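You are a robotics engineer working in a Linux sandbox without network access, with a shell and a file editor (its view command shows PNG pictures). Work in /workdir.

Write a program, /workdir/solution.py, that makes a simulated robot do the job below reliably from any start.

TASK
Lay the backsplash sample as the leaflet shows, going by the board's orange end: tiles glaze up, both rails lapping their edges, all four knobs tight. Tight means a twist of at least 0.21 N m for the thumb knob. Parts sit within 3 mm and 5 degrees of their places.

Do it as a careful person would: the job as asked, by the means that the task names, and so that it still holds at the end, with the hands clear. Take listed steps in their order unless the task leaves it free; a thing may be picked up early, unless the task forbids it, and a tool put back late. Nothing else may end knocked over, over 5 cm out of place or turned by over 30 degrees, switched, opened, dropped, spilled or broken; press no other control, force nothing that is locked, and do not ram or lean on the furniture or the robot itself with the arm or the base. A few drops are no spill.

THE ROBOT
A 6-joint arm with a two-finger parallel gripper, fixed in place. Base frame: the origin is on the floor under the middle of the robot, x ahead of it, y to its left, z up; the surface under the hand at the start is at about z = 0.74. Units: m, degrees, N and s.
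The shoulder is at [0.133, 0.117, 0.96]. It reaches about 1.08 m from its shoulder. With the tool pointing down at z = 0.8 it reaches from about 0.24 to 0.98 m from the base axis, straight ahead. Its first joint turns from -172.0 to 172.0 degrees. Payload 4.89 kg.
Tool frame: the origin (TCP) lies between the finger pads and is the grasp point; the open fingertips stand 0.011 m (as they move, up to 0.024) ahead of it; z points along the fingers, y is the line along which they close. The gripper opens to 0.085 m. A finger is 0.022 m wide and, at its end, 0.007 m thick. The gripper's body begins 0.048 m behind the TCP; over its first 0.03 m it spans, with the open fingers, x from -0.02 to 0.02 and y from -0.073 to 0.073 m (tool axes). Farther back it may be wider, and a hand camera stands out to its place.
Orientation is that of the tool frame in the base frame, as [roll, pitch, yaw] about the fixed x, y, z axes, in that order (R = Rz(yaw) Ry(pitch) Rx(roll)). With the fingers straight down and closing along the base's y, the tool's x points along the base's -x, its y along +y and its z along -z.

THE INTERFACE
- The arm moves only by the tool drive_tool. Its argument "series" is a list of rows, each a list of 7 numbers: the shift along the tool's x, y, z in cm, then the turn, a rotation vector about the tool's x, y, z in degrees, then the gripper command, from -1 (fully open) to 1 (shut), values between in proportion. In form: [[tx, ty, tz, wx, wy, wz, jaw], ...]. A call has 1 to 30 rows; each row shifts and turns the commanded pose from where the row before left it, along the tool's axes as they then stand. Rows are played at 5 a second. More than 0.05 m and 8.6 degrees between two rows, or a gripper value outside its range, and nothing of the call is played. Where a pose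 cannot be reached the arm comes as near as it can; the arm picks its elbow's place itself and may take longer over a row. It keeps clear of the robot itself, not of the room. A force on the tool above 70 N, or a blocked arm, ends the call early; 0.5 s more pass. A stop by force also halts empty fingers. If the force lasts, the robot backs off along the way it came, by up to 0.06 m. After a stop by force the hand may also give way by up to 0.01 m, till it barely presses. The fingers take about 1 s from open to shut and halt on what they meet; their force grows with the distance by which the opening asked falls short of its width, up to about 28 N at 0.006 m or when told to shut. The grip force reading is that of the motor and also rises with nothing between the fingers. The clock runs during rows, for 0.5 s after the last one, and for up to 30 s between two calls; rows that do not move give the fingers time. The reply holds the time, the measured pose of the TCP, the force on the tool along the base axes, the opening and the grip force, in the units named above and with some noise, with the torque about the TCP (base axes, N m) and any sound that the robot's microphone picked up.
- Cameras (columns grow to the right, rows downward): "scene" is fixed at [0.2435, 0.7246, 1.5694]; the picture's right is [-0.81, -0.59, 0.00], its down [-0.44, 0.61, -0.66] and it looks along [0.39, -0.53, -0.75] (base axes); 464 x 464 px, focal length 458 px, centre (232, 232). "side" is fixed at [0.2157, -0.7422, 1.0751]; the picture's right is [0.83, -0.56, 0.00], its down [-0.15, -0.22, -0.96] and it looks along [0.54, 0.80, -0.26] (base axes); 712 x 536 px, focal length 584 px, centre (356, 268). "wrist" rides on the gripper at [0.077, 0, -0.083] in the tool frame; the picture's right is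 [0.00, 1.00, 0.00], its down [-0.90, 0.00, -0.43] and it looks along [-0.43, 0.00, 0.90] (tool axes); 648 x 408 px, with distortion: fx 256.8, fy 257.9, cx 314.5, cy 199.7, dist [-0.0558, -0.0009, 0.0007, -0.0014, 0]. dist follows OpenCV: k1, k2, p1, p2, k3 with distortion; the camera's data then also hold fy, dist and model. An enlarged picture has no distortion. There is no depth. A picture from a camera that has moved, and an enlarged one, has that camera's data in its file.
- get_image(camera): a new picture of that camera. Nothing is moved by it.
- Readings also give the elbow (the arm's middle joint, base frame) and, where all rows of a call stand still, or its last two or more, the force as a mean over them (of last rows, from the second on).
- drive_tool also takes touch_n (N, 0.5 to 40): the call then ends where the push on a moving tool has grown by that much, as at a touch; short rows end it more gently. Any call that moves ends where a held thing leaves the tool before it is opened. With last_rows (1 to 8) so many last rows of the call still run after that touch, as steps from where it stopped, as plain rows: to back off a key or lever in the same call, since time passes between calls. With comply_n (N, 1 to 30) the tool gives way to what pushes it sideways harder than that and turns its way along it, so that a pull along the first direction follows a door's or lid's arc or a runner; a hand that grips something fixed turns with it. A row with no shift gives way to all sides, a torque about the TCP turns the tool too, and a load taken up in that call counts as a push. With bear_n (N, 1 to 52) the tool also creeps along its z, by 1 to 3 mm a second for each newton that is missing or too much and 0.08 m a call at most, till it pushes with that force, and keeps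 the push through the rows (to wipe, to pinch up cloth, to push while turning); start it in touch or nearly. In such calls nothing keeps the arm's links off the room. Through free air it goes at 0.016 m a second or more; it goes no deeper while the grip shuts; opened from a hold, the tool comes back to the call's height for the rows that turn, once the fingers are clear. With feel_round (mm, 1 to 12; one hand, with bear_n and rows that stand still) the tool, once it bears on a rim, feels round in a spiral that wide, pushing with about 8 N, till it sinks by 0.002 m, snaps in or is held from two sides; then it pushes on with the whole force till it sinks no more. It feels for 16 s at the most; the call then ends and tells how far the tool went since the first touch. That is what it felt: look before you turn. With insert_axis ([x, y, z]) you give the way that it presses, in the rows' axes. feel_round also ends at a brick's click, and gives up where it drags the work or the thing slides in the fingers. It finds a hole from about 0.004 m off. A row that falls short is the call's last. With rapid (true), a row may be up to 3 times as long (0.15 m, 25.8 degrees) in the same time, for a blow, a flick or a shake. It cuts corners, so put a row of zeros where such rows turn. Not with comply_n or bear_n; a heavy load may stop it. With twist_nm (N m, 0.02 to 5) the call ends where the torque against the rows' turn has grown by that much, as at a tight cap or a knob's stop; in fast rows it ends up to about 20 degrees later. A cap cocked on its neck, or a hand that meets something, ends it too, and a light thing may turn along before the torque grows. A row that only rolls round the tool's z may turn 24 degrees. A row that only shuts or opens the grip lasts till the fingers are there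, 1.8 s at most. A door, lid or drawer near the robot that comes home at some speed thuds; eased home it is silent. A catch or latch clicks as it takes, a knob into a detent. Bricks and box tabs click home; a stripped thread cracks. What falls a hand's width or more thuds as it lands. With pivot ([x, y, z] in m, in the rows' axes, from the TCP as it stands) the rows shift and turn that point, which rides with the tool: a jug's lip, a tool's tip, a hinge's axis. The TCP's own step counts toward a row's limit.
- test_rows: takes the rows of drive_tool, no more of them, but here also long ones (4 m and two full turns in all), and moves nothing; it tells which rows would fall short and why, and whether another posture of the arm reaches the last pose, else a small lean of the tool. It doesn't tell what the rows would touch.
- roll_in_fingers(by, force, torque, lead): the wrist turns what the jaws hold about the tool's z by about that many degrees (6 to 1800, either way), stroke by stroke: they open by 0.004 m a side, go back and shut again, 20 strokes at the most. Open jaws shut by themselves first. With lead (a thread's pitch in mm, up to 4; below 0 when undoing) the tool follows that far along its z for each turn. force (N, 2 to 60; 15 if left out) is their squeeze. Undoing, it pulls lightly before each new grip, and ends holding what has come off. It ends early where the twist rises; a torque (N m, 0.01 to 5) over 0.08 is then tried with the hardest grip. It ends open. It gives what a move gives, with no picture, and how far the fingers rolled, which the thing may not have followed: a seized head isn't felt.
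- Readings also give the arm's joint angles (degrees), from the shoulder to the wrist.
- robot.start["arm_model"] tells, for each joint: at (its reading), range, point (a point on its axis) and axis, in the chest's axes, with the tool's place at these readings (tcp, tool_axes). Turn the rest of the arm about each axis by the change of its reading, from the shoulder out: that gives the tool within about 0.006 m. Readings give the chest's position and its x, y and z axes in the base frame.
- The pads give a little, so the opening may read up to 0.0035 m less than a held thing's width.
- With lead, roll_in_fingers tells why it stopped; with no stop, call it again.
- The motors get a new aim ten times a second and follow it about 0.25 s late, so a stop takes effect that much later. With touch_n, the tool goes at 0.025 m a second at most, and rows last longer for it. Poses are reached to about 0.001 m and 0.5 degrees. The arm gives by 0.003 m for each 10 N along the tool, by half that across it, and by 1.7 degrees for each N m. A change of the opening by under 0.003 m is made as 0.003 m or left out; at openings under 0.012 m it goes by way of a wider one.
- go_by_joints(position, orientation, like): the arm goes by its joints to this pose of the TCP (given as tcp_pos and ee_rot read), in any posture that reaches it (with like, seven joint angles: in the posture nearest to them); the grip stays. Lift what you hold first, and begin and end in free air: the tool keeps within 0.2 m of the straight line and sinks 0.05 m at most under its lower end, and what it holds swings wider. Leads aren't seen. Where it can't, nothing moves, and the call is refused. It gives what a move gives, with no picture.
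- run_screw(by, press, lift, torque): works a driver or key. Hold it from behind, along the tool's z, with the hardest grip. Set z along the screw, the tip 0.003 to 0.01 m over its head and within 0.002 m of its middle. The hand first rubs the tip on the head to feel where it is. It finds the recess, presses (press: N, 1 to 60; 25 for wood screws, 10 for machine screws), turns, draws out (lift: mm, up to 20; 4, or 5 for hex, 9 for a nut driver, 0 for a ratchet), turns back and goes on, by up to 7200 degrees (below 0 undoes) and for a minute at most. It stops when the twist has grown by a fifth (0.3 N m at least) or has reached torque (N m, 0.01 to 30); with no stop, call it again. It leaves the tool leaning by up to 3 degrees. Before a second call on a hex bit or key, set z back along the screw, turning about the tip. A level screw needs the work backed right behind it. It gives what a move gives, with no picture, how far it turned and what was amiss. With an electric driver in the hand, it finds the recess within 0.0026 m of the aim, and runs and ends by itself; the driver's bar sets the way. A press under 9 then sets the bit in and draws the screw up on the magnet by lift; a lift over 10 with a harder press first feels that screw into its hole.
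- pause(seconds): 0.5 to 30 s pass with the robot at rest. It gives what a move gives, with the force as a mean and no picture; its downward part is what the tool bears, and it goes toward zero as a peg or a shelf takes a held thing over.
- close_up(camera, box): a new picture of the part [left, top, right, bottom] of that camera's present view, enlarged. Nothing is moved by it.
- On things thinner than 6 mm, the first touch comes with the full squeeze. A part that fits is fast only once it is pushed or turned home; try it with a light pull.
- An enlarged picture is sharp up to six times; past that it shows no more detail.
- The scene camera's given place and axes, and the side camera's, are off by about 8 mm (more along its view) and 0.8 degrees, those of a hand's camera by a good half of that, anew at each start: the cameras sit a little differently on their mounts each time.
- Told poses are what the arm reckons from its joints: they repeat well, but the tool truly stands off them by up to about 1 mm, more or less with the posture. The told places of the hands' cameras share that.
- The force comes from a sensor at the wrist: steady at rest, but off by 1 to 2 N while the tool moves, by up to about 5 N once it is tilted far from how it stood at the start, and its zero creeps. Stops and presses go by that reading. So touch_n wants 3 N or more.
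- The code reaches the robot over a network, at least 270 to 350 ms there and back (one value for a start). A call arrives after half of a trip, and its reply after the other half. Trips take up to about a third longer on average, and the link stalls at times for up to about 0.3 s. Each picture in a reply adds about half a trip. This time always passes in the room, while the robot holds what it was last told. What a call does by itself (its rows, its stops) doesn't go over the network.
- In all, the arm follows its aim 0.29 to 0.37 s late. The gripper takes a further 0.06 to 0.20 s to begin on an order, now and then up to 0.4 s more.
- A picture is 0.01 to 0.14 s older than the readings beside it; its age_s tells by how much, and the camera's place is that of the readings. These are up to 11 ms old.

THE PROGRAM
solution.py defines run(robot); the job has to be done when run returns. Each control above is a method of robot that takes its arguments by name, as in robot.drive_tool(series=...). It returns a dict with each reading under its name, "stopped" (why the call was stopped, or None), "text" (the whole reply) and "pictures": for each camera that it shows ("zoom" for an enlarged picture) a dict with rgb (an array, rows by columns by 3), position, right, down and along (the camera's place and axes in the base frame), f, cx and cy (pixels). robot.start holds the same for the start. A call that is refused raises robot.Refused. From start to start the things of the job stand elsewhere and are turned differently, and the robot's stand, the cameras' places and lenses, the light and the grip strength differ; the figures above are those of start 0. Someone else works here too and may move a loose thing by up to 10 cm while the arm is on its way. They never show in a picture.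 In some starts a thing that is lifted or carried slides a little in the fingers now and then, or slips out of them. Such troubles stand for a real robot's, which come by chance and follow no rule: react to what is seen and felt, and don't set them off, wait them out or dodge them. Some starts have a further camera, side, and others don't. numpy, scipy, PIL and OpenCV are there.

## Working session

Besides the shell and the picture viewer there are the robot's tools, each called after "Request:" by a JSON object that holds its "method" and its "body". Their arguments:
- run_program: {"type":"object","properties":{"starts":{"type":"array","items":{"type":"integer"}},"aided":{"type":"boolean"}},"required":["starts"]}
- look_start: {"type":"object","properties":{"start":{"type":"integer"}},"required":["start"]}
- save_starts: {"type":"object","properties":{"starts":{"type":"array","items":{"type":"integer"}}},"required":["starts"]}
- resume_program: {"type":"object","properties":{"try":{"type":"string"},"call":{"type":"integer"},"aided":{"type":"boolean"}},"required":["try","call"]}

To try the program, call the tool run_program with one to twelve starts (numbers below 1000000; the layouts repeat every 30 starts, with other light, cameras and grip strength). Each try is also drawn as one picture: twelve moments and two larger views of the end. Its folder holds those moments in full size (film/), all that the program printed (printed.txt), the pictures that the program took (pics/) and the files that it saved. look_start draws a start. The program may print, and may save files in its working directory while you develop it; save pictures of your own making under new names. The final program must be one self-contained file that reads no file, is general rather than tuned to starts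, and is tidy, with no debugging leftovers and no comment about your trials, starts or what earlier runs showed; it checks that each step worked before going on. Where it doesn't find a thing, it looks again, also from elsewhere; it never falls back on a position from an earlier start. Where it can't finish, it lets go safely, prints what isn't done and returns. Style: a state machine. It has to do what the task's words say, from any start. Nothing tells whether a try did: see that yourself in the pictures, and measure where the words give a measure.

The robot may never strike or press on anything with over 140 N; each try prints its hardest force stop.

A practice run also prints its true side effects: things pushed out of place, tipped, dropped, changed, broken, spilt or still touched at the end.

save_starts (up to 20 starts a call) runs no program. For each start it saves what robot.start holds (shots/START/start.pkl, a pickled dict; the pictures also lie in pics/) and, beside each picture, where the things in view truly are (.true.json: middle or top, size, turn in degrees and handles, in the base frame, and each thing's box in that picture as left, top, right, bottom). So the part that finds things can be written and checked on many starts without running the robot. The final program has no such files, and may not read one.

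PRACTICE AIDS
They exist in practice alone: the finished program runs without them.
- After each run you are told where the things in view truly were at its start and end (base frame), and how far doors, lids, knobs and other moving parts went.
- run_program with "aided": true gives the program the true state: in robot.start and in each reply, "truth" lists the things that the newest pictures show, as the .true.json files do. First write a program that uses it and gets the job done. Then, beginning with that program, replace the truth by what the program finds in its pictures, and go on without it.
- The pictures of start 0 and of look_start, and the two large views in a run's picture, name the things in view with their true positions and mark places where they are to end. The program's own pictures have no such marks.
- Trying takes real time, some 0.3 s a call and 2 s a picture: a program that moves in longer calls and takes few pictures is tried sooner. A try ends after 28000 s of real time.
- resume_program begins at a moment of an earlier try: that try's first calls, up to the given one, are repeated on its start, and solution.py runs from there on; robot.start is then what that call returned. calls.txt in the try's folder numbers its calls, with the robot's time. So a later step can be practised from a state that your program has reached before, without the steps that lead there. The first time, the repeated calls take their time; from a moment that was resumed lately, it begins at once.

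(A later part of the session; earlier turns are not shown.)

```bash
cd /workdir && cat src/d_arm.py src/e_table.py
```

```text
# ---------------------------------------------------------------------------------------------
# The arm
# ---------------------------------------------------------------------------------------------

FINGERS_DOWN = np.diag([-1.0, 1.0, -1.0])
SHOULDER = np.array([0.06, 0.0, 0.96])
ARM_FOLDED, ARM_LENGTH, ARM_SIDE_STEP, WRIST_STEP, HAND_LENGTH = 0.21, 0.811, 0.133, 0.0997, 0.242
WRIST_ROLL_LIMIT = 168
UPRIGHT_REACH = 0.910  # from the first joint's axis, with the fingers straight down
TOUCH_N = 3.5


def radius_of(points):
    return np.linalg.norm(np.asarray(points)[..., :2] - SHOULDER[:2], axis=-1)


def bearing_of(point):
    return angle_of(point - SHOULDER)


class Pose(Frame):
    """A pose of the tool. At yaw 0 the camera faces +x; lean is a rotation vector about x and y."""

    def __init__(self, p, yaw, lean=(0.0, 0.0)):
        self.yaw, self.lean = float(yaw), np.array(lean, float)[:2]
        super().__init__(p, rotation([*self.lean, 0.0]) @ about_z(yaw) @ FINGERS_DOWN)

    def shifted(self, shift):
        return Pose(self.p + shift, self.yaw, self.lean)

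    def toward(self, other, share):
        return Pose(self.p + share * (other.p - self.p), self.yaw + share * (other.yaw - self.yaw),
                    self.lean + share * (other.lean - self.lean))

    def steps_to(self, other, step):
        """Poses on the straight way to the other, with a gentle start and end."""
        turn = abs(other.yaw - self.yaw) + np.linalg.norm(other.lean - self.lean)
        count = max(1, int(np.ceil(np.linalg.norm(other.p - self.p) / step)), int(np.ceil(turn / 7.5)))
        shares = np.append(np.arange(count) + 0.5 if count > 2 else np.arange(1, count), count) / count
        return [self.toward(other, share) for share in shares]

    def wrist(self):
        """The first joint's angle, and the places of the wrist's hinge and of the forearm's end."""
        centre = self.p - HAND_LENGTH * self.R[:, 2]
        first = bearing_of(centre) - np.degrees(np.arcsin(min(1.0, ARM_SIDE_STEP / radius_of(centre))))
        side = heading(first + 90)
        hinge = centre - WRIST_STEP * unit(np.cross(self.R[:, 2], side))
        return first, hinge, hinge - ARM_SIDE_STEP * side

    def within_reach(self):
        first, _, forearm = self.wrist()
        return (ARM_FOLDED <= np.linalg.norm(forearm - SHOULDER) <= ARM_LENGTH and radius_of(self.p) > 0.3
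                and abs(self.yaw - first) <= WRIST_ROLL_LIMIT)


def pose_of(frame, yaw_near):
    """A frame of the tool as a pose, with the yaw that is nearest to the given one."""
    axis = np.cross(-UP, frame.R[:, 2])
    lean = unit(axis) * np.degrees(np.arcsin(min(1.0, np.linalg.norm(axis))))
    yaw = angle_of((rotation(-lean) @ frame.R @ FINGERS_DOWN)[:, 0])
    return Pose(frame.p, yaw_near + wrap(yaw - yaw_near), lean)


def leaning(lean, bearing):
    """The lean that swings the fingers out toward a bearing."""
    return -lean * heading(bearing + 90)


class Arm:
    """Drives the tool to poses. Rows are relative, so it keeps an estimate of the robot's aim."""

    def __init__(self, robot):
        self.robot, self.reading = robot, robot.start
        self.opening = WIDE_OPEN
        self.mount = STILL
        self.take_stock()

    @property
    def tool(self):
        return Frame(self.reading["tcp_pos"],
                     Rotation.from_euler("xyz", self.reading["ee_rot"], degrees=True).as_matrix())

    @property
    def width(self):
        return self.reading["width"]

    def take_stock(self):
        """Takes the measured pose for the aim, after the robot has gone its own way."""
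        joints = self.reading["joint angles"]
        self.aim = self.pose = pose_of(self.tool, joints[0] - joints[-1])

    def drive(self, steps, touch=None):
        """Plays the steps, one a row. Tells whether they ended at a touch."""
        jaw = float(np.clip(1 - 2 * self.opening / WIDE_OPEN, -1, 1))
        rows = [[*(100 * step.p).tolist(), *rotation_vector(step.R).tolist(), jaw] for step in steps]
        for first in range(0, len(rows), 30):
            try:
                self.reading = self.robot.drive_tool(series=rows[first:first + 30],
                                                     **({"touch_n": touch} if touch else {}))
            except self.robot.Refused as refusal:
                self.take_stock()
                raise Trouble(f"a move was refused: {refusal}")
            stopped = self.reading["stopped"] or next((key for key in self.reading if "out of reach" in key), None)
            if stopped:
                self.take_stock()
                if "as was asked" not in stopped:
                    raise Trouble(stopped)
                return True
        return False

    def follow(self, poses, touch=None, pressing=False):
        """Goes through the poses. Tells whether it ended at a touch."""
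        steps = [before.inverse() @ after for before, after in zip([self.aim, *poses], poses)]
        if self.drive([*steps, STILL], touch):
            self.pose = Pose(self.pose.p, poses[-1].yaw, poses[-1].lean)
            return True
        self.aim = self.pose = poses[-1]
        if not pressing:
            error = self.aim.inverse() @ self.tool
            self.aim = self.aim.nudged(0.6 * error.p, 0.6 * rotation_vector(error.R))
        return False

    def move(self, pose, step=0.035, touch=None, pressing=False):
        return self.follow(self.pose.steps_to(pose, step), touch, pressing)

    def is_at(self, pose, points, tolerance):
        error = self.tool.outer(points) - pose.outer(points)
        return np.linalg.norm(error[:, :2], axis=1).max() < tolerance and abs(error[:, 2].mean()) < 2 * tolerance

    def settle(self, pose, points, tolerance):
        """Hops up and back till these points of the tool are in place; small steps would stick."""
        for hop in range(12):
            if self.is_at(pose, points, tolerance * 1.07 ** hop):
                break
            self.follow([pose.shifted(0.0025 * UP), pose])

    def feel_down(self, pose, beyond=0.007):
        """Goes down to meet something at the pose. Gives the touch's height over it, or None."""
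        near = pose.shifted(0.005 * UP)
        touched = self.pose.p[2] > near.p[2] + 0.001 and self.move(near, 0.004, TOUCH_N + 1)
        if touched or self.move(pose.shifted(-beyond * UP), 0.001, TOUCH_N):
            return self.tool.p[2] - pose.p[2]
        return None

    def grip(self, opening):
        if opening != self.opening:
            self.opening = opening
            self.drive([STILL, STILL])

    def wait(self, seconds):
        self.drive([STILL] * round(5 * seconds))

    def roll(self, **options):
        try:
            self.reading = self.robot.roll_in_fingers(**options)
        except self.robot.Refused as refusal:
            raise Trouble(f"rolling was refused: {refusal}")
        self.opening = self.width
        self.take_stock()
        return self.reading

    def look(self, box):
        """A picture of this part of the wrist camera's view; a washed-out one is taken again."""
        for _ in range(3):
            picture = self.robot.close_up(camera="wrist", box=list(box))["pictures"]["zoom"]
            if 35 < np.median(picture["rgb"]) < 235:
                break
        return View(picture, self.tool, self.width, self.mount)


# ---------------------------------------------------------------------------------------------
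# What lies where, and how a part can be got at
# ---------------------------------------------------------------------------------------------

# A grasp's tool frame and its attitude, in which the part is to be set down, are in the part's frame.
Grasp = namedtuple("Grasp", "tool width opening attitude cost")
Plan = namedtuple("Plan", "cost part grasp shift blockers")

GRIP_DEPTH, SHALLOW_DEPTHS, LEANING_DEPTH = 0.0085, (0.006, 0.0045, 0.0036), 0.0105
ANY_LEADS = {"knob": (0.0,), "blue": (0.0, 0.01, -0.01), "rail": (0.0, 0.02, -0.02, 0.04, -0.04),
             **dict.fromkeys(("liner", "green", "white"), (0.0, 0.012, -0.012, 0.03, -0.03))}
FINGER_PLAY, WIDE_PLAY = 0.006, 0.016
LEAFLET_MARGIN, WRIST_ROOM = 0.012, 0.11
BLOCKER_COST = 0.3
SUNK = 0.004
SHOVE = 0.06
LEAST_ROOM, AMPLE_ROOM = 0.006, 0.026
NO_SHIFT = np.zeros((1, 3))
DRAGS = np.array([length * heading(angle) for length in np.arange(0.008, 0.22, 0.008)
                  for angle in range(0, 360, 10)])


def hand_bodies(opening):
    return [*gripper_bodies(opening), CAMERA_AND_WRIST]


def hand_points(opening):
    return np.vstack(hand_bodies(opening))


def turns_for(kind, attitude):
    """The ways round in which the fingers can close on a part's upper face."""
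    return range(0, 360, min(180, SAME_AFTER[kind]) if attitude[2, 2] else 180)


def straight_grasps(kind, attitude, leads, shallow=False):
    """Grasps square to the upper face, led off its middle toward the camera."""
    face, (length, width, height) = upper_face(kind, attitude)
    depth, play = (height / 2 + 0.003, FINGER_PLAY + 0.002) if kind == "knob" else (GRIP_DEPTH, FINGER_PLAY)
    choices = itertools.product(turns_for(kind, attitude), leads, (depth, *(SHALLOW_DEPTHS if shallow else ())))
    return [Grasp(face.nudged(np.zeros(3), turn * UP) @ Frame([-lead, 0.0, tip_ahead(width) - reach], FINGERS_DOWN),
                  width, width + play, attitude, 0.5 * abs(lead) + 10 * (depth - reach))
            for turn, lead, reach in choices if abs(lead) < length / 2]


def turning_grasps(part):
    """Leaning grasps for a quarter turn about the fingers' line: upright if that does it, else on end."""
    lean = 45 if SIZE[part.kind][0] > 0.1 else 55  # a short part on end leaves the camera little room
    for lying in (UPRIGHT, part.attitude):
        face, (_, width, _) = upper_face(part.kind, lying)
        grasps = []
        for turn in turns_for(part.kind, lying):
            corner = face.nudged(-LEANING_DEPTH * UP, turn * UP)
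            tool = (corner @ Frame(np.zeros(3), FINGERS_DOWN @ rotation([0.0, lean, 0.0]))).nudged(
                [FINGER_HALF_WIDTH, 0.0, -tip_ahead(width)])
            _, across, ahead = (part.frame @ tool).R[2]
            if ahead < -0.4 and abs(across) < 0.4:
                attitude = UPRIGHT if lying is UPRIGHT else corner.R @ rotation([0.0, 90.0, 0.0])
                grasps.append(Grasp(tool, width, min(WIDE_OPEN, width + WIDE_PLAY), attitude, abs(across)))
        if grasps:
            break
    return grasps


def grasp_pose(part, grasp):
    tool = part.frame @ grasp.tool
    return pose_of(tool, bearing_of(tool.p))


def askew(pose):
    """How far the wrist is rolled from its middle."""
    return abs(pose.yaw - bearing_of(pose.p))


def leads_for(slot):
    """How far off its middle a part may be gripped."""
    if slot.kind == "rail":
        return (0.04,)  # brings the nearer hole into the camera's view
    if slot.kind in ("knob", "blue"):
        return (0.0,)
    by_stud = any(abs(slot.x - x) < 0.02 and abs(slot.y - y) < 0.05 for x, y in STUDS)
    return (0.012, -0.012) if by_stud else (0.0, 0.012, -0.012)


class Table:
    """The board, the leaflet, the loose parts and the laid ones."""

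    def __init__(self):
        self.z = TABLE_Z
        self.outline = self.board = self.leaflet = None
        self.loose, self.laid, self.misled = [], [], []

    @property
    def open_slots(self):
        return [slot for slot in SLOTS if slot not in self.laid]

    def seat(self, slot):
        return self.board @ seat_of(slot)

    def laid_bodies(self, but=None):
        return [self.seat(slot).outer(body_of(slot.kind)) for slot in self.laid if slot != but]

    def is_pinned(self, slot):
        """Whether a part that was laid later laps this one."""
        own, *later = [seat_of(other).outer(body_of(other.kind)) for other in SLOTS[SLOTS.index(slot):]
                       if other in self.laid]
        return any(gap(own, other)[0] < 0 for other in later)

    def stud_bodies(self):
        return [self.board.outer(stud) for stud in STUD_BODIES]

    def board_body(self):
        return self.board.outer(BOARD_BODY + RIB_HEIGHT * UP * (BOARD_BODY[:, 2:] == 0))

    def bodies(self, but=None):
        """The board, what is on it and the loose parts."""
        return [self.board_body(), *self.stud_bodies(), *self.laid_bodies(but),
                *[part.body for part in self.loose if part is not but]]

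    def obstacles(self, but=None):
        """Bodies with the loose parts that they belong to (None for what stays put)."""
        fixed = [self.board_body(), self.leaflet.outer(LEAFLET_BODY), *self.stud_bodies(), *self.laid_bodies()]
        return [(body, None) for body in fixed] + [(part.body, part) for part in self.loose if part is not but]

    def lies_flat(self, part):
        """Whether a part lies on the bare table, the right way up."""
        return part.upright and part.body[:, 2].max() < self.z + SIZE[part.kind][2] + 0.002

    def is_raised(self, part):
        return part.body[:, 2].min() > self.z + 0.002

    def admits(self, part):
        """Whether a part can lie like this, without being sunk into the table or anything fixed on it."""
        stuff = np.vstack([piece.points + share * (piece.points.mean(axis=0) - piece.points)
                           for piece in PIECES[part.kind] for share in (0.0, 0.5)])
        stuff = self.board.inner(part.frame.outer(stuff))
        for box in (BOARD_BODY, *[seat_of(slot).outer(body_of(slot.kind)) for slot in self.laid]):
            if ((stuff > box.min(axis=0) + [SUNK, SUNK, -1]) & (stuff < box.max(axis=0) - SUNK)).all(axis=1).any():
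                return False
        studs = self.board.outer([(x, y, z) for x, y in STUDS for z in np.arange(0, STUD_HEIGHT - SUNK, 0.003)])
        return part.body[:, 2].min() > self.z - SUNK and not encloses(part.kind, part.frame.inner(studs))

    def twins(self, part):
        """The known parts of its kind that lie where the part does, seen from above."""
        known = self.loose + [Part(slot.kind, self.seat(slot)) for slot in self.laid]
        return [other for other in known if other is not part and other.kind == part.kind
                and (abs(other.top.inner(part.top.p))[:2] < [max(0.023, SIZE[part.kind][0] / 4), 0.023]).all()
                and abs(wrap(part.top.angle - other.top.angle, min(180, SAME_AFTER[part.kind]))) < 20]

    def knows(self, part):
        """Whether a sighting is just another one of a known part; it may lie on top of a laid one, though."""
        if any(twin in self.loose or part.top.p[2] < twin.top.p[2] + 0.008 for twin in self.twins(part)):
            return True
        bodies = self.laid_bodies() + [other.body for other in self.loose if other is not part]
        return not self.is_raised(part) and any(gap(part.top.p[None], body)[0] < 0 for body in bodies)

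    def missing(self):
        """How many parts of each kind are neither laid nor known to lie loose."""
        return Counter(slot.kind for slot in self.open_slots) - Counter(part.kind for part in self.loose)

    def sightings(self, mosaic, rise, on_board, upset):
        """Scores and parts for all that looks like a missing kind, lying this high over the table."""
        board = cells_under(self.board_body())
        allowed = (cv2.dilate(board, np.ones((21, 21))) > 0 if on_board
                   else cv2.erode(cells_under(self.outline), np.ones((21, 21) if rise else (9, 9))) > board)
        return [(score, resting(kind, attitude, x, y, self.z + rise, angle))
                for kind in self.missing() for attitude in (attitudes_of(kind) if upset else [UPRIGHT])
                for score, x, y, angle in
                mosaic.find_parts(kind, attitude, mosaic.looks_of(kind, attitude, on_board), allowed)]

    def take_in(self, sightings, least):
        """Takes the best sightings for the missing parts; those that have misled before count for less."""
        rated = []
        for score, part in sightings:
            score -= 0.15 * sum(np.linalg.norm((part.top.p - spot)[:2]) < 0.015 for spot in self.misled)
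            unlikely = 0.05 * (not part.upright) + 0.05 * self.is_raised(part) + 0.3 * bool(self.twins(part))
            rated += [(score - unlikely, part)] if score > least else []
        for _, part in sorted(rated, key=lambda sighting: -sighting[0]):
            if part.kind in self.missing() and part not in self.loose and not self.knows(part):
                self.loose.append(part)

    def slot_under(self, part):
        """The open slot that a loose part nearly lies in, if any."""
        for slot in self.open_slots:
            off = self.seat(slot).inverse() @ part.frame
            if (slot.kind == part.kind and part.upright and np.linalg.norm(off.p[:2]) < 0.007 and abs(off.p[2]) < 0.015
                    and abs(wrap(off.angle, SAME_AFTER[slot.kind])) < 8):
                return slot
        return None

    def travel_floor(self):
        """The height above which hand and load pass over everything but the leaflet."""
        if self.board is None:
            return self.z + 0.06
        return max(body[:, 2].max() for body in self.bodies()) + 0.007

    def clear_of_leaflet(self, pose, points):
        if self.leaflet is None:
            return True
        return (leaflet_distance(self.leaflet, pose.outer(points)) > LEAFLET_MARGIN
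                and leaflet_distance(self.leaflet, np.array(pose.wrist()[1:])) > 0.065 + LEAFLET_MARGIN)

    def allows(self, pose, points, floor=0.0):
        """Whether the arm reaches the pose, these points of the tool being clear and above a floor."""
        return (pose.within_reach() and self.clear_of_leaflet(pose, points)
                and pose.outer(points)[:, 2].min() >= floor and pose.wrist()[1][2] > self.z + WRIST_ROOM)

    def lets_pass(self, pose, opening, but, shift=NO_SHIFT[0]):
        """Whether the hand can come down to the pose and make the shift, meeting no part but the given one."""
        for body, piece in itertools.product(self.bodies(but), hand_bodies(opening)):
            low = below(pose.outer(piece), body[:, 2].max() + 0.002)
            if len(low) and gap(low, body, [shift], swept=True)[0] < 0.001:
                return False
        return True

    def can_reach(self, pose, points, part):
        """Whether the arm can come down to this pose at a part, and lift it from there."""
        lift = max(self.travel_floor(), part.body[:, 2].max() + 0.007) - pose.outer(points)[:, 2].min()
        return self.allows(pose, points, self.z + 0.0005) and self.allows(pose.shifted(lift * UP), points)

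    def has_room(self, pose, opening, part):
        return self.can_reach(pose, hand_points(opening), part) and self.lets_pass(pose, opening, part)

    def turning_grasp(self, part):
        """The best grasp with room for it that brings an upset part nearer to upright, if there is one."""
        choices = [(grasp_pose(part, grasp), grasp) for grasp in ([] if part.upright else turning_grasps(part))]
        choices.sort(key=lambda choice: choice[1].cost + 0.0005 * askew(choice[0]))
        return next((grasp for pose, grasp in choices if self.has_room(pose, grasp.opening, part)), None)

    def bears(self, body, shifts, margin):
        """For each shift, whether the body's middle lies on the table, that far from its edge."""
        return np.array([cv2.pointPolygonTest(self.outline, tuple(place), True) > margin
                         for place in (body.mean(axis=0) + shifts)[:, :2].tolist()])

    def plan(self, part, leads, shifts, keep=()):
        """The cheapest way to a grasp: a drag by one of the shifts, after clearing other parts away."""
        body, length = part.body, np.linalg.norm(shifts, axis=1)
        moving, bottom = length > 0, body[:, 2].min()
        others = [(other, owner) for other, owner in self.obstacles(part)
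                  if gap(body, other)[0] < length.max() + 0.04]
        price = np.array([np.inf if owner is None or owner in keep
                          else BLOCKER_COST * (1.5 if owner.kind == "rail" else 1) for _, owner in others])
        crossed = np.zeros((len(others), len(shifts)), bool)
        for row, (other, _) in zip(crossed, others):
            if moving.any() and other[:, 2].max() > bottom + 0.002:
                row |= gap(body, other, shifts, swept=True) < min(0.005, gap(body, other)[0] - 0.0005)
        base = np.where(~moving | self.bears(body, shifts, 0.04), length + 0.05 * moving, np.inf)
        best = Plan(np.inf, part, None, None, [])
        for grasp in straight_grasps(part.kind, part.attitude, leads, not self.lies_flat(part)):
            pose, points = grasp_pose(part, grasp), hand_points(grasp.opening)
            fingers = [pose.outer(finger[finger[:, 2] > 0]) for finger in finger_bodies(grasp.opening)]
            if askew(pose) > 135 or np.vstack(fingers)[:, 2].min() < self.z + 0.001:
                continue
            blocked = crossed.copy()
            for finger, (row, (other, _)) in itertools.product(fingers, zip(blocked, others)):
                if other[:, 2].max() > finger[:, 2].min() - 0.0005:
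                    row |= gap(finger, other, shifts) < np.where(moving, 0.007, 0.0012)
            costs = base + np.where(blocked, price[:, None], 0).sum(axis=0) + 0.00005 * askew(pose) + grasp.cost
            costs[radius_of(pose.p + shifts) > UPRIGHT_REACH - 0.012 * moving] = np.inf
            for index in np.argsort(costs):
                if costs[index] >= best.cost:
                    break
                if self.can_reach(pose.shifted(shifts[index]), points, part):
                    blockers = [owner for hit, (_, owner) in zip(blocked[:, index], others) if hit]
                    best = Plan(costs[index], part, grasp, shifts[index] if moving[index] else None, blockers)
        return best

    def best_plan(self, parts, leads, keep=()):
        """The plan for the part that is easiest to get; it has no grasp if none is to be had."""
        for shifts in (NO_SHIFT, np.vstack([NO_SHIFT, DRAGS])):
            best = min((self.plan(part, leads, shifts, keep) for part in parts), key=lambda plan: plan.cost)
            if best.cost < BLOCKER_COST:
                break
        return best

    def shoves(self, part):
        """The shifts by which a part may be shoved; first those that pass the studs and roll it upright."""
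        body, outward = part.body, heading(bearing_of(part.frame.p))
        rated = []
        for turn in (90, 270, 0, 180):
            shift = SHOVE * heading(part.top.angle + turn)
            if (self.bears(body, shift[None], 0.04)[0] and leaflet_distance(self.leaflet, body + shift) > LEAFLET_MARGIN
                    and radius_of(part.frame.p + shift) < max(UPRIGHT_REACH, radius_of(part.frame.p))):
                barred = any(gap(body, stud, [shift / 3], swept=True)[0] < 0 for stud in self.stud_bodies())
                rated.append((barred, turn % 180 == 0, shift @ (part.frame.R[:, 2] + 0.2 * outward), turn, shift))
        return [rating[-1] for rating in sorted(rated)]

    def free_spots(self, part, attitude, reserved=()):
        """The part set down on the bare table in an attitude: the nearer and the roomier, the earlier."""
        places = lattice(np.arange(0.3, 1.0, 0.012), np.arange(-0.8, 0.96, 0.012), (0.0,))
        farthest = UPRIGHT_REACH - (0.03 if attitude[2, 2] > 0.5 else 0.12)
        places = places[(radius_of(places) < farthest) & (radius_of(places) > 0.4)]
        spots, present = [], angle_of(part.frame.R @ attitude[:, 1]) - 90
        for angle in range(0, 360, 15 if part.kind == "rail" else 45):
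            body, free = resting(part.kind, attitude, 0.0, 0.0, self.z, angle).body, places
            for corner in body[::max(1, len(body) // 8)]:
                free = free[self.bears(corner[None], free, 0.015 if part.kind == "rail" else 0.035)]
            room = np.full(len(free), AMPLE_ROOM)
            for other in [other for other, _ in self.obstacles()] + list(reserved):
                room = np.minimum(room, gap(body, other, free))
                free, room = free[room > LEAST_ROOM], room[room > LEAST_ROOM]
            costs = (np.linalg.norm(free[:, :2] - part.frame.p[:2], axis=1) + 30 * (AMPLE_ROOM - room)
                     + 0.0005 * abs(wrap(angle - present)))
            spots += [(cost, x, y, angle) for cost, (x, y, _) in zip(costs, free)]
        return (resting(part.kind, attitude, x, y, self.z, angle) for _, x, y, angle in sorted(spots))
```

```bash
cd /workdir && cat src/f_hand.py; cat dev/t23.py; cat dev/ed.py
```

```text
# ---------------------------------------------------------------------------------------------
# The hand at work
# ---------------------------------------------------------------------------------------------

WHOLE_VIEW, CLOSE_VIEW = (0, 0, 648, 408), (108, 10, 540, 282)
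LOAD_VIEWS = {"rail": (0, 0, 648, 408), "knob": (214, 160, 414, 320), **dict.fromkeys(TILES, (60, 20, 588, 380))}
PRESS, SHOVE_N = 0.002, 9


def visits(places, part):
    """Notes the part's place among the places. Tells how often it had been noted before."""
    places.append(part.body.mean(axis=0))
    return sum(np.linalg.norm(places[-1] - place) < 0.006 for place in places[:-1])


class Hand:
    """Travels over the table, looks, grips, sets down, drags and shoves."""

    def __init__(self, arm, table):
        self.arm, self.table = arm, table
        self.load = None  # the part that is held, in the tool's frame
        self.grasp = None
        self.shunned = []  # spots where the load couldn't be set down
        self.shoved = []  # places where parts were shoved

    def points(self):
        points = hand_points(self.arm.width)
        if self.load is None:
            return points
        body = body_of(self.load.kind)
        return np.vstack([points, *[self.load.frame.outer(body * [share, 1, 1]) for share in (1, 0.7, 0.4)]])

    def over(self, pose, points=None):
        """The pose raised to the height for travel."""
        lowest = pose.outer(self.points() if points is None else points)[:, 2].min()
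        return pose.shifted(max(0.0, self.table.travel_floor() - lowest) * UP)

    def rise(self):
        above = self.over(self.arm.pose)
        if above.p[2] > self.arm.pose.p[2] + 0.001:
            self.arm.move(above, 0.015)

    def rise_and_grip(self, opening):
        if opening != self.arm.opening:
            self.rise()
            self.arm.grip(opening)

    def travel(self, goal):
        """Goes to the place over the goal, drawing back and up where the leaflet is in the way."""
        start, end = self.over(self.arm.pose), self.over(goal)
        points, floor = self.points(), self.table.travel_floor() - 0.003
        step = 0.035 if self.load is None else 0.025
        routes = []
        for back, up in itertools.product((0.0, 0.04, 0.08, 0.14, 0.22, 0.3), (0.0, 0.03, 0.08)):
            bends = [pose.shifted(up * UP - back * heading(bearing_of(pose.p))) for pose in (start, end)]
            stops = [start, *(bends if back or up else []), end]
            route = [self.over(pose, points) for here, there in zip(stops, stops[1:])
                     for pose in here.steps_to(there, step)]
            routes.append((sum(not self.table.allows(pose, points, floor) for pose in route), route))
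            if not routes[-1][0]:
                break
        lift = self.arm.pose.steps_to(start, 0.015) if start.p[2] > self.arm.pose.p[2] + 0.001 else []
        self.arm.follow(lift + min(routes, key=lambda route: route[0])[1])

    def descend(self, pose, points, tolerance):
        """Comes down to the pose through what should be free air, and settles there."""
        if self.arm.move(pose, 0.005, TOUCH_N + 1.5):
            raise Trouble("something is in the way under the hand")
        self.arm.settle(pose, points, tolerance)

    def look_at(self, point, turn=0.0, distance=0.105):
        """A close picture of a point, leaning the tool as far as reach and leaflet ask for."""
        self.rise_and_grip(WIDE_OPEN)
        bearing, points = bearing_of(point), hand_points(WIDE_OPEN)
        for farther, lean, swing in itertools.product((0.0, 0.05, 0.1), range(0, 41, 8), (0, 25, -25, 50, -50)):
            pose = Pose(point, bearing + turn, leaning(lean, bearing + swing))
            pose = pose.shifted(-(distance + farther) * pose.R[:, 2])
            if self.table.allows(pose, points, self.table.travel_floor()):
                self.travel(pose)
                return self.arm.look(CLOSE_VIEW)
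        raise Trouble("a place is out of the hand camera's reach")

    def pick(self, part, grasp):
        """Grips a part; over an upright one, a last picture corrects the aim."""
        arm = self.arm
        self.travel(grasp_pose(part, grasp))
        arm.grip(grasp.opening)
        if part.upright:
            view = arm.look(LOAD_VIEWS["rail" if part.kind == "rail" else "blue"])
            covers = self.table.bodies(part)[1:] if self.table.lies_flat(part) else []
            fit = fit_part([view], part.kind, part.frame, LYING, 0.003, covers)
            if fit.support < 0.5:
                raise Trouble(f"the {part.kind} part is no longer in its place")
            part.frame = fit.frame
        pose, fingers = grasp_pose(part, grasp), np.vstack(finger_bodies(grasp.opening))
        self.descend(pose.shifted((part.body[:, 2].max() + 0.002 - pose.outer(fingers)[:, 2].min()) * UP),
                     fingers, 0.0005)
        if arm.move(pose, 0.002, TOUCH_N):
            raise Trouble(f"the fingers land on something at the {part.kind} part")
        arm.grip(0.0)
        if not -0.0036 < arm.width - grasp.width < 0.0022:
            raise Trouble(f"the {part.kind} part isn't in the fingers as it should be")
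        self.load, self.grasp, self.shunned = Part(part.kind, grasp.tool.inverse()), grasp, []
        self.load.frame.p[2] = arm.tool.inner(part.frame.p)[2]
        self.table.loose.remove(part)

    def holds(self):
        return self.load is not None and self.arm.opening == 0 and self.arm.width > 0.008

    def see_load(self, view):
        """How the load sits in the fingers, by this picture."""
        kind = self.load.kind
        spread = (0.004, 0.0015, 1e-5, 1e-3, 1e-3, 1e-3 if kind == "knob" else 1.0)
        fit = fit_edges([view], [(partial(held_edges, kind), ())], view.tool @ self.load.frame, spread, 0.003)
        if not self.holds() or fit.support < CONVINCING:
            raise Trouble(f"the {kind} part has slid in the fingers")
        return view.tool.inverse() @ fit.frame

    def pose_for(self, place):
        """The tool's pose that puts the load on the place; None if the arm can't get there."""
        pose, points = pose_of(place @ self.load.frame.inverse(), bearing_of(place.p)), self.points()
        return pose if all(self.table.allows(stop, points) for stop in (pose, self.over(pose))) else None

    def release(self):
        self.arm.grip(max(self.arm.width + FINGER_PLAY, self.grasp.opening))
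        self.load = None

    def park(self, reserved=()):
        """Sets the load down on a free spot of the table. Tells whether there was one."""
        table, load = self.table, Part(self.load.kind, self.arm.tool @ self.load.frame)
        for spot in table.free_spots(load, self.grasp.attitude, reserved):
            pose = self.pose_for(spot.frame)
            if (pose is None or any(np.linalg.norm(spot.frame.p - other) < 0.1 for other in self.shunned)
                    or not table.has_room(pose, self.grasp.opening, spot)
                    or not spot.upright and table.turning_grasp(spot) is None):
                continue
            self.shunned.append(spot.frame.p)
            self.travel(pose)
            if (self.arm.feel_down(pose) or 0.0) > 0.008 and len(self.shunned) < 3:
                continue
            self.release()
            spot.measured = not spot.upright
            table.loose.append(spot)
            self.rise()
            return True
        return False

    def fingertip_pose(self, part, spots, shift):
        """A pose with the shut fingertips on one of the part's spots, free to make the shift."""
        points, top, bearing = hand_points(0.0), part.top, bearing_of(part.frame.p)
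        along = wrap(top.angle - bearing, 180)
        stances = [(0, 0, roll) for roll in (along, 0, 90, -90)]
        for rolls in ((0, -160, 150), (90, -90)):
            stances += itertools.product((12, 20, 28, 35, 42, 48), (0, 20, -20, 40, -40), rolls)
        for spot, (lean, swing, roll) in itertools.product(spots, stances):
            pose = Pose(np.zeros(3), bearing + swing + roll, leaning(lean, bearing + swing))
            hand = pose.outer(points)
            pose = pose.shifted(top.outer(spot) - hand[hand[:, 2] < hand[:, 2].min() + 0.0005].mean(axis=0))
            stops = (pose, pose.shifted(shift), self.over(pose, points), self.over(pose.shifted(shift), points))
            if (all(self.table.allows(stop, points) for stop in stops)
                    and self.table.lets_pass(pose, 0.0, part, shift)):
                return pose
        return None

    def touch(self, part, spots, shift=np.zeros(3)):
        """Touches a part with shut fingers. Gives how much higher than expected it is."""
        pose = self.fingertip_pose(part, spots, shift)
        if pose is None:
            raise Trouble(f"the fingertips can't get at the {part.kind} part")
        self.rise_and_grip(0.0)
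        self.travel(pose)
        height = self.arm.feel_down(pose)
        if height is None:
            raise Trouble(f"the {part.kind} part isn't felt in its place")
        return height

    def drag(self, part, shift):
        """Slides a part along with the fingertips pressed on its top."""
        middle = np.array([0.0, RAIL_HOLES[0][1] if part.kind == "rail" and part.upright else 0.0, 0.0])
        ahead = unit(shift) @ part.top.R * upper_face(part.kind, part.attitude)[1] * [1, 1, 0]
        if abs(self.touch(part, [middle + share * ahead for share in (0.1, 0.0, 0.3)], shift)) > 0.007:
            raise Trouble(f"the {part.kind} part doesn't lie as it seemed to")
        pressed = self.arm.pose.shifted(-PRESS * UP)
        self.arm.follow([pressed, pressed, *pressed.steps_to(pressed.shifted(shift), 0.005)], pressing=True)
        part.frame, part.measured = Frame(part.frame.p + shift, part.frame.R), False
        self.rise()

    def shove(self, part):
        """Sweeps the shut fingertips across a part's crest: another way each time that it has stayed put."""
        top, width = part.top, upper_face(part.kind, part.attitude)[1][1]
        crest = max(top.outer([(0.0, side * width / 2, 0.0) for side in (1, -1)]), key=lambda point: point[2])
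        sweeps = []
        for shift in self.table.shoves(part):
            start = crest - (max((crest - part.body) @ unit(shift)) + 0.02) * unit(shift)
            pose = self.fingertip_pose(part, [top.inner(start - depth * UP) for depth in (0.007, 0.004)], shift)
            sweeps += [] if pose is None else [(pose, shift)]
        if not sweeps:
            raise Trouble(f"no way shows to get at the {part.kind} part")
        pose, shift = sweeps[visits(self.shoved, part) % len(sweeps)]
        self.rise_and_grip(0.0)
        self.travel(pose)
        self.descend(pose, np.zeros((1, 3)), 0.001)
        self.arm.move(pose.shifted(shift), 0.004, SHOVE_N)
        self.rise()


# rank of the true place among the sightings of saved surveys
import sys; sys.path.insert(0,'/workdir/dev')
import v as V
from v import *
from multiprocessing import Pool
CASES=[('025_start189',50,80,'blue',(.906,-.0516)),('025_start189',290,318,'rail',(.7965,-.0523)),('025_start183',365,538,'knob',(.682,.105)),('025_start194',336,569,'knob',(.6954,-.0054)),('023_start165',378,493,'knob',(.709,.142)),('025_start199',115,160,'white',(.817,.219)),
       ('023_start177',222,309,'rail',(.7337,.1704)),('023_start167',15,35,'liner',(.5967,.1769))]
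def surveys(run,a,b):
    for k,ns,s,f,_ in logged(run):
        if k=='board' and len(ns)==2 and a<=ns[0]<b and view(run,ns[0]).d['state']=='measure_board' and view(run,ns[0]-1).d['state']=='survey': yield ns[0]
def one(c):
    run,n,kind,p=c
    J=Job.__new__(Job); J.views=[view(run,k) for k in range(n-8,n)]; J.close_views=[view(run,n),view(run,n+1)]; J.table=T=table_of(view(run,n+2)); J.map_parts()
    order=[]
    for _ in range(40):
        q=[x for x in T.loose if x.kind==kind and not T.lies_flat(x)]
        if not q: break
        q=q[0]; d=np.linalg.norm(q.top.p[:2]-p); order.append(round(d*1000))
        if d<(.018 if kind!='rail' else .03): return run,n,'rank',len(order),order[-1],round(float(q.top.p[2]),3)
        J.sightings=[(s,o) for s,o in J.sightings if o.kind!=kind or np.linalg.norm((o.top.p-q.top.p)[:2])>.012]
        T.misled.append(q.top.p); T.loose.remove(q); T.take_in(J.sightings,FAINT_SIGHTING)
    return run,n,'none of',len(order)
if __name__=='__main__':
    jobs=[(r,n,k,p) for r,a,b,k,p in CASES for n in sorted(set(surveys(r,a,b)))[:3]]
    for r in Pool(2).map(one,jobs,1): print(*r)
def ed(name,*pairs):
    import glob
    p=glob.glob(f'/workdir/src/{name}_*.py')[0]; s=open(p).read()
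    for a,b in zip(pairs[::2],pairs[1::2]):
        if isinstance(a,tuple):
            i=s.index(a[0]); j=s.index(a[1],i); s=s[:i]+b+s[j:]
        else:
            assert s.count(a)==1,(s.count(a),a); s=s.replace(a,b)
    open(p,'w').write(s)
```

```bash
cd /workdir && cat src/g_job.py
```

```text
# ---------------------------------------------------------------------------------------------
# The job
# ---------------------------------------------------------------------------------------------

# Radius, height, lean and bearing of the tool for each picture of a survey.
SURVEY_STOPS = ([(0.56, 1.13, 0, bearing) for bearing in (-28, 6, 40)]
                + [(0.76, 1.10, 18, bearing) for bearing in (50, 28, 6, -16, -38)])
# Place along the board, turn and distance for each close picture of it.
BOARD_STOPS = [(-0.11, 0, 0.15), (0.11, 0, 0.15), (0.03, 90, 0.15), (0.0, 0, 0.09), (-0.03, -90, 0.15)]
SEATED_HEIGHT, SEATED_SHIFT, BOARD_DOUBT = 0.0013, 0.0022, 0.0017
KNOB_TORQUE, KNOB_PITCH_MM = 0.3, 1.25
MOST_TROUBLES, MOST_TRIES, MOST_RESEATS, MOST_ALIGNMENTS = 14, 70, 5, 3
MOSAIC_HEIGHT, SURE_SIGHTING, FAINT_SIGHTING = 0.011, 0.66, 0.42
# Where a fallen part is sought, too: how high it lies over the table, and whether on the board.
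RAISED_LEVELS = [(0.015, False), (BOARD_THICK + 0.003, True), (BOARD_THICK + 0.014, True),
                 (BOARD_THICK + STUD_HEIGHT, True)]


class Job:
    """The state machine: each state is a method that returns the next state."""

    def __init__(self, robot):
        self.arm, self.table = Arm(robot), Table()
        self.hand = Hand(self.arm, self.table)
        self.views, self.close_views, self.surveys, self.sightings, self.upset = [], [], 0, [], set()
        self.calibrated, self.mapped, self.by_ribs = False, False, None
        self.slot, self.plan, self.reserved, self.no_room = SLOTS[0], None, [], set()
        self.tight, self.reviewed, self.doubts = set(), 0, []
        self.troubles, self.tries, self.reseats, self.alignments = Counter(), Counter(), 0, 0
        self.attempted = []

    def run(self):
        state = self.survey
        while state is not None:
            try:
                state = state()
            except Trouble as trouble:
                print(f"{state.__name__}: {trouble}")
                self.troubles[self.slot] += 1
                self.mapped, self.reviewed, self.doubts = False, 0, []
                state = self.recover if self.troubles[self.slot] <= MOST_TROUBLES else self.give_up

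    # ----- finding things

    def survey(self):
        """Photographs the whole table from above, from other places each time."""
        self.hand.rise_and_grip(WIDE_OPEN)
        if self.table.leaflet is None:
            self.arm.move(self.arm.pose.shifted((SURVEY_STOPS[0][1] - self.arm.pose.p[2]) * UP))
        self.views, aside = [], (0, 7, -7)[self.surveys % 3]
        self.surveys += 1
        for radius, height, lean, bearing in SURVEY_STOPS:
            place = SHOULDER + radius * heading(bearing + aside) + (height - SHOULDER[2]) * UP
            self.hand.travel(Pose(place, bearing + aside, leaning(lean, bearing + aside)))
            self.views.append(self.arm.look(WHOLE_VIEW))
        return self.find_board

    def find_board(self):
        table = self.table
        if table.leaflet is None:
            self.find_leaflet()
        floor = table.z + BOARD_THICK
        found = Mosaic(self.views, floor).find_board()
        if found is not None:
            table.board = level(*found[0], floor, found[1])
        elif table.board is None:
            raise Trouble("the board doesn't show")
        return self.measure_board if self.calibrated else self.calibrate

    def find_leaflet(self):
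        found = Mosaic(self.views, self.table.z).find_leaflet()
        if found is None:
            raise Trouble("the leaflet doesn't show")
        self.table.leaflet = level(*found[0], self.table.z, found[1])

    def board_views(self, stops):
        return [self.hand.look_at(self.table.board.outer([along, 0.0, 0.0]), turn, distance)
                for along, turn, distance in stops]

    def covers(self, view, slot=None):
        """What may hide the board, or the part that is laid in a slot."""
        load = [] if self.hand.load is None else [view.tool.outer(self.hand.load.body)]
        top = (self.table.board if slot is None else self.table.seat(slot)).p[2]
        return [body for body in self.table.bodies(slot)[1:] if slot is None or body[:, 2].max() > top - 0.002] + load

    def fit_board(self, views, reach, support):
        """Corrects the board's pose from the views. Tells whether the board is there.

        Once the rails hide the last ribs, the laid parts stand in for them. They give the pose
        less closely, so the one taken from the ribs is kept unless the board has plainly moved.
        """
        table, models = self.table, [(board_edges, self.covers(views[0]))]
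        ribs_show = any(slot.kind == "rail" for slot in table.open_slots)
        if not ribs_show:
            models += [(partial(seated_edges, slot), self.covers(views[0], slot)) for slot in table.laid]
        fit = fit_edges(views, models, table.board, (reach / 6, reach / 6, 1e-5, 1e-3, 1e-3, 80 * reach), reach)
        if fit.support > support:
            studs = np.vstack(STUD_BODIES)
            if ribs_show or abs(self.by_ribs.inner(fit.frame.outer(studs)) - studs).max() > BOARD_DOUBT:
                self.by_ribs = fit.frame
            table.board = self.by_ribs
        return fit.support > support

    def shows_laid(self, views, slot):
        seat = self.table.seat(slot)
        fit = fit_part(views, slot.kind, seat, LYING, 0.003, self.covers(views[0], slot))
        return fit.support > 0.45 and abs(seat.inner(fit.frame.p)).max() < SEATED_SHIFT

    def calibrate(self):
        """Measures the camera's mount on the board's ribs, and the board's height by touch."""
        table, views = self.table, self.board_views(BOARD_STOPS)
        fit, mount = fit_mount(views, table.board, self.arm.mount)
        if fit.support < CONVINCING:
            table.board = None
            raise Trouble("the board's ribs don't fit the pictures")
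        table.board = fit.frame
        pocket = Part("blue", table.board.nudged([SLOTS[1].x, SLOTS[1].y, 0.0]))
        pose = Pose(pocket.frame.p + tip_ahead(0.0) * UP, bearing_of(pocket.frame.p))
        self.arm.grip(0.0)
        self.hand.travel(pose)
        height = self.arm.feel_down(pose, 0.01)
        if height is None or abs(height) > 0.008:
            raise Trouble("the board isn't felt where it shows")
        table.z += height
        fit, self.arm.mount = fit_mount(views, table.board.nudged(height * UP), mount)
        table.board, self.calibrated = fit.frame, True
        for view in self.views:
            view.remount(self.arm.mount)
        self.find_leaflet()
        return self.map_parts

    def measure_board(self):
        self.close_views = views = self.board_views(BOARD_STOPS[:2])
        if not (self.fit_board(views, 0.016, 0.3) and self.fit_board(views, 0.004, 0.6)):
            raise Trouble("the board's ribs don't fit the pictures")
        return self.map_parts

    def map_parts(self):
        """Finds the loose parts in the survey: flat on the table or, failing that, anywhere and any way up."""
        table, covers = self.table, [self.table.leaflet.outer(LEAFLET_BODY)]
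        mosaic = Mosaic(self.views, table.z + MOSAIC_HEIGHT, covers)
        table.loose, table.outline = [], mosaic.table_outline(table.board)
        table.take_in(table.sightings(mosaic, 0.0, False, upset=False), SURE_SIGHTING)
        self.sightings = table.sightings(mosaic, 0.0, False, upset=True)
        black = [table.seat(slot).outer(body_of(slot.kind)) for slot in table.laid if slot.kind in ("liner", "knob")]
        for rise, on_board in RAISED_LEVELS if table.missing() else []:
            mosaic = Mosaic(self.views + self.close_views * on_board, table.z + MOSAIC_HEIGHT + rise, covers, black)
            self.sightings += table.sightings(mosaic, rise, on_board, upset=True)
        table.take_in(self.sightings, FAINT_SIGHTING)
        self.mapped = True
        return self.choose

    # ----- getting hold of a part

    def choose(self):
        """Takes up the leaflet's next step, once all that is laid has been found in order."""
        table = self.table
        if not self.mapped:
            return self.survey
        for part in table.loose:
            if table.slot_under(part) is not None and self.reseats < MOST_RESEATS:
                self.doubts.append(table.slot_under(part))
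                table.loose.remove(part)
                break
        if self.doubts:
            self.slot = self.doubts.pop(0)
            return self.check_knob if self.slot.kind == "knob" else self.check
        due = [slot for slot in SLOTS if slot not in table.laid or slot.kind == "knob" and slot not in self.tight]
        tidy = all(table.lies_flat(part) for part in table.loose)
        if tidy and self.reviewed != len(table.laid) and (not due or due[0].kind == "rail"):
            return self.review
        if not due:
            return self.finish
        self.slot = due[0]
        self.tries[self.slot] += 1
        if self.tries[self.slot] > MOST_TRIES:
            return self.give_up
        if max(radius_of(table.board.outer([x, y, 0.0])) for x, y in STUDS) > UPRIGHT_REACH:
            return self.pull_board
        return self.check_knob if self.slot in table.laid else self.make_plan

    def make_plan(self):
        """Picks the part to handle next: one that lies on something, one in the way, or the one due."""
        table, self.reserved = self.table, []
        keep = [part for part in table.loose if (self.slot, part.kind) in self.no_room]
        strays = sorted((part for part in table.loose if not table.lies_flat(part)),
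                        key=lambda part: (part.measured, -part.body[:, 2].max()))
        parts = strays[:1] or [part for part in table.loose if part.kind == self.slot.kind]
        if not parts:
            table.misled = []
            raise Trouble(f"no {self.slot.kind} part shows")
        if strays and not strays[0].measured:
            self.plan = Plan(0.0, strays[0], None, None, [])
            return self.inspect
        if strays:
            self.reserved.append(table.board_body())
            self.plan = Plan(0.0, strays[0], table.turning_grasp(strays[0]), None, [])
            if self.plan.grasp is not None or strays[0].tipped:
                return self.approach
        self.plan = table.best_plan(parts, ANY_LEADS[parts[0].kind] if strays else leads_for(self.slot), keep)
        while self.plan.blockers:
            body, shift, blocker = self.plan.part.body, self.plan.shift, self.plan.blockers[0]
            keep.append(self.plan.part)
            self.reserved.append(body if shift is None else np.vstack([body, body + shift]))
            self.plan = table.best_plan([blocker], ANY_LEADS[blocker.kind], keep)
        return self.approach if self.plan.part.measured else self.inspect

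    def pull_board(self):
        """Draws one end of the board nearer, by its near stud, till the far stud is within reach."""
        table, arm = self.table, self.arm
        x, y = max(STUDS, key=lambda stud: radius_of(table.board.outer([*stud, 0.0])))
        far, near = [table.board.outer([x, side * y, STUD_HEIGHT - 0.009]) for side in (1, -1)]
        shift = (radius_of(far) - UPRIGHT_REACH + 0.004) * heading(bearing_of(far) + 180)
        pose = Pose(near + tip_ahead(0.01) * UP, angle_of(-shift))
        self.hand.travel(pose)
        arm.grip(0.02)
        self.hand.descend(pose, np.zeros((1, 3)), 0.001)
        arm.grip(0.0)
        if arm.width < STUD_RADIUS:
            raise Trouble("the stud isn't in the fingers")
        arm.move(pose.shifted(shift), 0.003, pressing=True)
        arm.grip(0.02)
        self.mapped = False
        return self.survey

    def inspect(self):
        """Measures the planned part, and its neighbours, from close by."""
        table, part = self.table, self.plan.part
        ends = (-0.12, 0.12) if part.kind == "rail" else (0.0,)
        views = [self.hand.look_at(part.top.outer([end, 0.0, 0.0])) for end in ends]
        fit, least = None, CONVINCING
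        if table.lies_flat(part) and part.kind not in self.upset:
            fit = best_fit(views, part, table.bodies(part)[1:])
        if fit is None or fit.support < least:
            views += [self.hand.look_at(part.top.p, turn) for turn in (-70, 70)]
            fit, least = search_pose(views, part, table), PLAUSIBLE
        sighted, stray = part.top.p, not table.lies_flat(part)
        self.sightings = [(score, other) for score, other in self.sightings
                          if other.kind != part.kind or np.linalg.norm((other.top.p - sighted)[:2]) > 0.012]
        part.frame, part.measured = fit.frame, True
        if fit.support < least or not has_colour(views, part.kind, fit.frame) or table.knows(part):
            table.misled.append(sighted)
            table.loose.remove(part)
            if not stray:
                raise Trouble(f"the {part.kind} part isn't where it was seen")
            table.take_in(self.sightings, FAINT_SIGHTING)
            return self.choose
        for other in table.loose:
            if other is not part and table.lies_flat(other) and gap(part.body, other.body)[0] < 0.04:
                fit = fit_part(views, other.kind, other.frame, LYING, 0.006, table.bodies(other)[1:])
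                other.frame = fit.frame if fit.support > CONVINCING else other.frame
        return self.choose

    def approach(self):
        """Grips or drags the planned part; it is shoved if it gives no grip, or two attempts left it in place."""
        if self.plan.grasp is None or visits(self.attempted, self.plan.part) % 3 == 2:
            return self.shove
        return self.pick if self.plan.shift is None else self.drag

    def shove(self):
        self.hand.shove(self.plan.part)
        self.upset.add(self.plan.part.kind)
        self.mapped = False
        return self.survey

    def drag(self):
        self.hand.drag(self.plan.part, self.plan.shift)
        return self.choose

    def pick(self):
        self.hand.pick(self.plan.part, self.plan.grasp)
        self.alignments = 0
        return self.park if self.reserved else self.align

    def park(self):
        if not self.hand.park(self.reserved):
            self.no_room.add((self.slot, self.plan.part.kind))
            raise Trouble(f"the table has no room for the {self.plan.part.kind} part")
        return self.choose

    # ----- laying it

    def fingers_meet(self, pose, bodies):
        """Whether the fingers, as they open at the pose, are over any of the bodies."""
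        fingers = [pose.outer(finger) for finger in finger_bodies(self.hand.grasp.opening)]
        return any(gap(finger, body)[0] < 0.001 for finger in fingers for body in bodies)

    def seat_pose(self):
        poses = [self.hand.pose_for(self.table.seat(self.slot).nudged(np.zeros(3), turn * UP))
                 for turn in range(0, 360, SAME_AFTER[self.slot.kind])]
        poses = [pose for pose in poses if pose is not None and not self.fingers_meet(pose, self.table.stud_bodies())]
        if not poses:
            raise Trouble(f"the {self.slot.kind} part can't be laid with this grip")
        return min(poses, key=askew)

    def grip_depth(self):
        return tip_ahead(self.arm.width) - self.hand.load.frame.p[2]

    def align(self):
        """Brings the load just over its seat, measuring it and the board on the way down."""
        hand, kind = self.hand, self.slot.kind
        hand.travel(self.seat_pose())
        view = self.arm.look(LOAD_VIEWS[kind])
        hand.load.frame = hand.see_load(view)
        around = [self.arm.look(WHOLE_VIEW) if kind == "knob" else view]
        if not self.fit_board(around, 0.003, 0.5) and not any(self.shows_laid(around, slot) for slot in self.table.laid):
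            raise Trouble("the board is no longer in its place")
        gate = {"rail": STUD_HEIGHT + 0.0015, "knob": STUD_HEIGHT - SIZE["rail"][2] + 0.0015}.get(
            kind, max(self.grip_depth() + 0.0008, RIB_HEIGHT + 0.0015))
        marks = body_of(kind) * ([0.75, 0, 1] if kind == "rail" else 1)
        hand.descend(self.seat_pose().shifted(gate * UP), hand.load.frame.outer(marks), 0.0003)
        slide = hand.see_load(self.arm.look(LOAD_VIEWS[kind])).outer(marks) - hand.load.frame.outer(marks)
        self.alignments += 1
        return self.align if abs(slide).max() > 0.0012 and self.alignments < MOST_ALIGNMENTS else self.lower

    def lower(self):
        """Lets the load down as far as the fingers can go, and lets go of it."""
        arm, kind, pose = self.arm, self.slot.kind, self.seat_pose()
        if kind == "knob":
            return self.thread
        hemmed = self.fingers_meet(pose, self.table.laid_bodies())
        if kind == "rail" or not hemmed:
            rest = self.grip_depth() + SIZE["blue"][2] - SIZE[kind][2] if hemmed else 0.0
            for _ in range(3 if kind == "rail" else 1):  # a rail that binds on a stud takes another push
                height = arm.feel_down(pose.shifted(rest * UP)) or 0.0
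                if height < 0.002:
                    break
            if height > 0.006:
                raise Trouble(f"the {kind} part doesn't go down")
            arm.move(arm.pose.shifted(0.001 * UP))
        self.hand.release()
        self.reseats = 0
        return self.check

    def check(self):
        """Sees and feels whether the part lies in its seat; one that rests on a rib is slid home."""
        table, slot, seat = self.table, self.slot, self.table.seat(self.slot)
        if slot in table.laid:
            table.laid.remove(slot)
        spots = [(x, RAIL_HOLES[0][1], 0.0) for x in (-0.09, 0.09)] if slot.kind == "rail" else [np.zeros(3)]
        views = [self.hand.look_at(seat.outer(spot), 0, 0.07) for spot in spots]
        fit = fit_part(views, slot.kind, seat, LYING, 0.005, self.covers(views[0]))
        if fit.support < CONVINCING and slot.kind != "rail":
            fit = best_fit(views, Part(slot.kind, seat), self.covers(views[0]))
        self.reseats += 1
        if fit.support < 0.5:
            raise Trouble(f"the {slot.kind} part doesn't show in its seat")
        part, off = Part(slot.kind, fit.frame), (seat.p - fit.frame.p) * [1, 1, 0]
        height = max(self.hand.touch(part, [spot]) for spot in spots)
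        if height < SEATED_HEIGHT and abs(off @ seat.R).max() < SEATED_SHIFT:
            table.laid.append(slot)
            self.reseats = 0
            return self.choose
        if slot.kind == "rail" or self.reseats >= MOST_RESEATS:
            raise Trouble(f"the {slot.kind} part doesn't go into its seat")
        self.hand.drag(part, off + 0.002 * unit(off))
        return self.check

    def thread(self):
        """Feels the held knob onto its stud and starts it."""
        arm, gate, seat = self.arm, self.arm.pose, self.seat_pose()
        stud_top = STUD_HEIGHT - SIZE["rail"][2]
        for offset in [np.zeros(3), *ring(0.0008, 0.0, 6), *ring(0.0018, 0.0, 8)]:
            if offset.any():
                arm.move(gate.shifted(offset))
                arm.settle(gate.shifted(offset), np.zeros((1, 3)), 0.0003)
            height = arm.feel_down(seat.shifted(offset + (stud_top - 0.003) * UP))
            if height is not None and height < 0.0012:
                self.hand.load = None
                self.table.laid.append(self.slot)
                return self.turn_knob
        raise Trouble("the knob doesn't go onto its stud")

    def turn_knob(self):
        reply = self.arm.roll(by=1800, force=15, torque=KNOB_TORQUE, lead=KNOB_PITCH_MM)
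        if "torque asked" in (reply["stopped"] or ""):
            self.tight.add(self.slot)
        self.arm.move(Pose(self.arm.pose.p + 0.014 * UP, self.arm.pose.yaw))
        return self.check_knob

    def check_knob(self):
        """Sees the knob on its stud and feels how far down it is; till it is tight, grips it anew."""
        table, slot, seat = self.table, self.slot, self.table.seat(self.slot)
        if slot in table.laid:
            table.laid.remove(slot)
        tight, height = slot in self.tight, self.hand.touch(Part("knob", seat), [np.zeros(3)])
        self.tight.discard(slot)
        knob = Part("knob", seat.nudged(height * UP))
        self.hand.rise_and_grip(0.044)
        fit = fit_part([self.arm.look(CLOSE_VIEW)], "knob", knob.frame, LYING, 0.003)
        if fit.support < 0.5 or np.linalg.norm(fit.frame.p - knob.frame.p) > 0.003:
            raise Trouble("the knob doesn't show on its stud")
        table.laid.append(slot)
        if tight and height < SEATED_HEIGHT:
            self.tight.add(slot)
            return self.choose
        self.tries[slot] += 1
        if self.tries[slot] > MOST_TRIES:
            return self.give_up
        poses = [grasp_pose(Part("knob", fit.frame), grasp) for grasp in straight_grasps("knob", UPRIGHT, (0.0,))]
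        self.hand.descend(min(poses, key=askew), np.zeros((1, 3)), 0.0004)
        return self.turn_knob

    def review(self):
        """Looks over all that is laid: before a rail covers the tiles' edges, and at the end."""
        table, views = self.table, self.board_views(BOARD_STOPS[:2])
        if not self.fit_board(views, 0.004, 0.5):
            raise Trouble("the board is no longer in its place")
        self.doubts = [slot for slot in table.laid if not table.is_pinned(slot) and not self.shows_laid(views, slot)]
        self.reviewed = len(table.laid)
        return self.choose

    # ----- troubles and the end

    def recover(self):
        """Frees the hand, so that the table can be surveyed afresh."""
        self.arm.wait(1.0)
        if self.hand.load is not None or self.arm.opening == 0 and self.arm.width > 0.003:
            self.upset.add(self.plan.part.kind)
        if self.hand.holds() and not self.hand.park():
            return self.give_up
        self.hand.load = None
        if self.arm.opening == 0 and self.arm.width > 0.003:
            self.arm.grip(self.arm.width + FINGER_PLAY)
        return self.survey

    def withdraw(self):
        self.hand.rise_and_grip(WIDE_OPEN)
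        bearing = bearing_of(self.arm.pose.p)
        self.hand.travel(Pose(SHOULDER + 0.5 * heading(bearing) + 0.05 * UP, bearing))

    def finish(self):
        self.withdraw()
        print("The sample is laid.")

    def give_up(self):
        try:
            if self.hand.holds():
                self.arm.feel_down(self.arm.pose, self.arm.pose.p[2] - self.table.z)
                self.hand.release()
            self.withdraw()
        except Trouble as trouble:
            print(f"give_up: {trouble}")
        left = Counter(slot.kind for slot in SLOTS
                       if slot not in (self.tight if slot.kind == "knob" else self.table.laid))
        print("Not done:", ", ".join(f"{count} {kind}" for kind, count in left.items()) or "the last check")


def run(robot):
    Job(robot).run()
```

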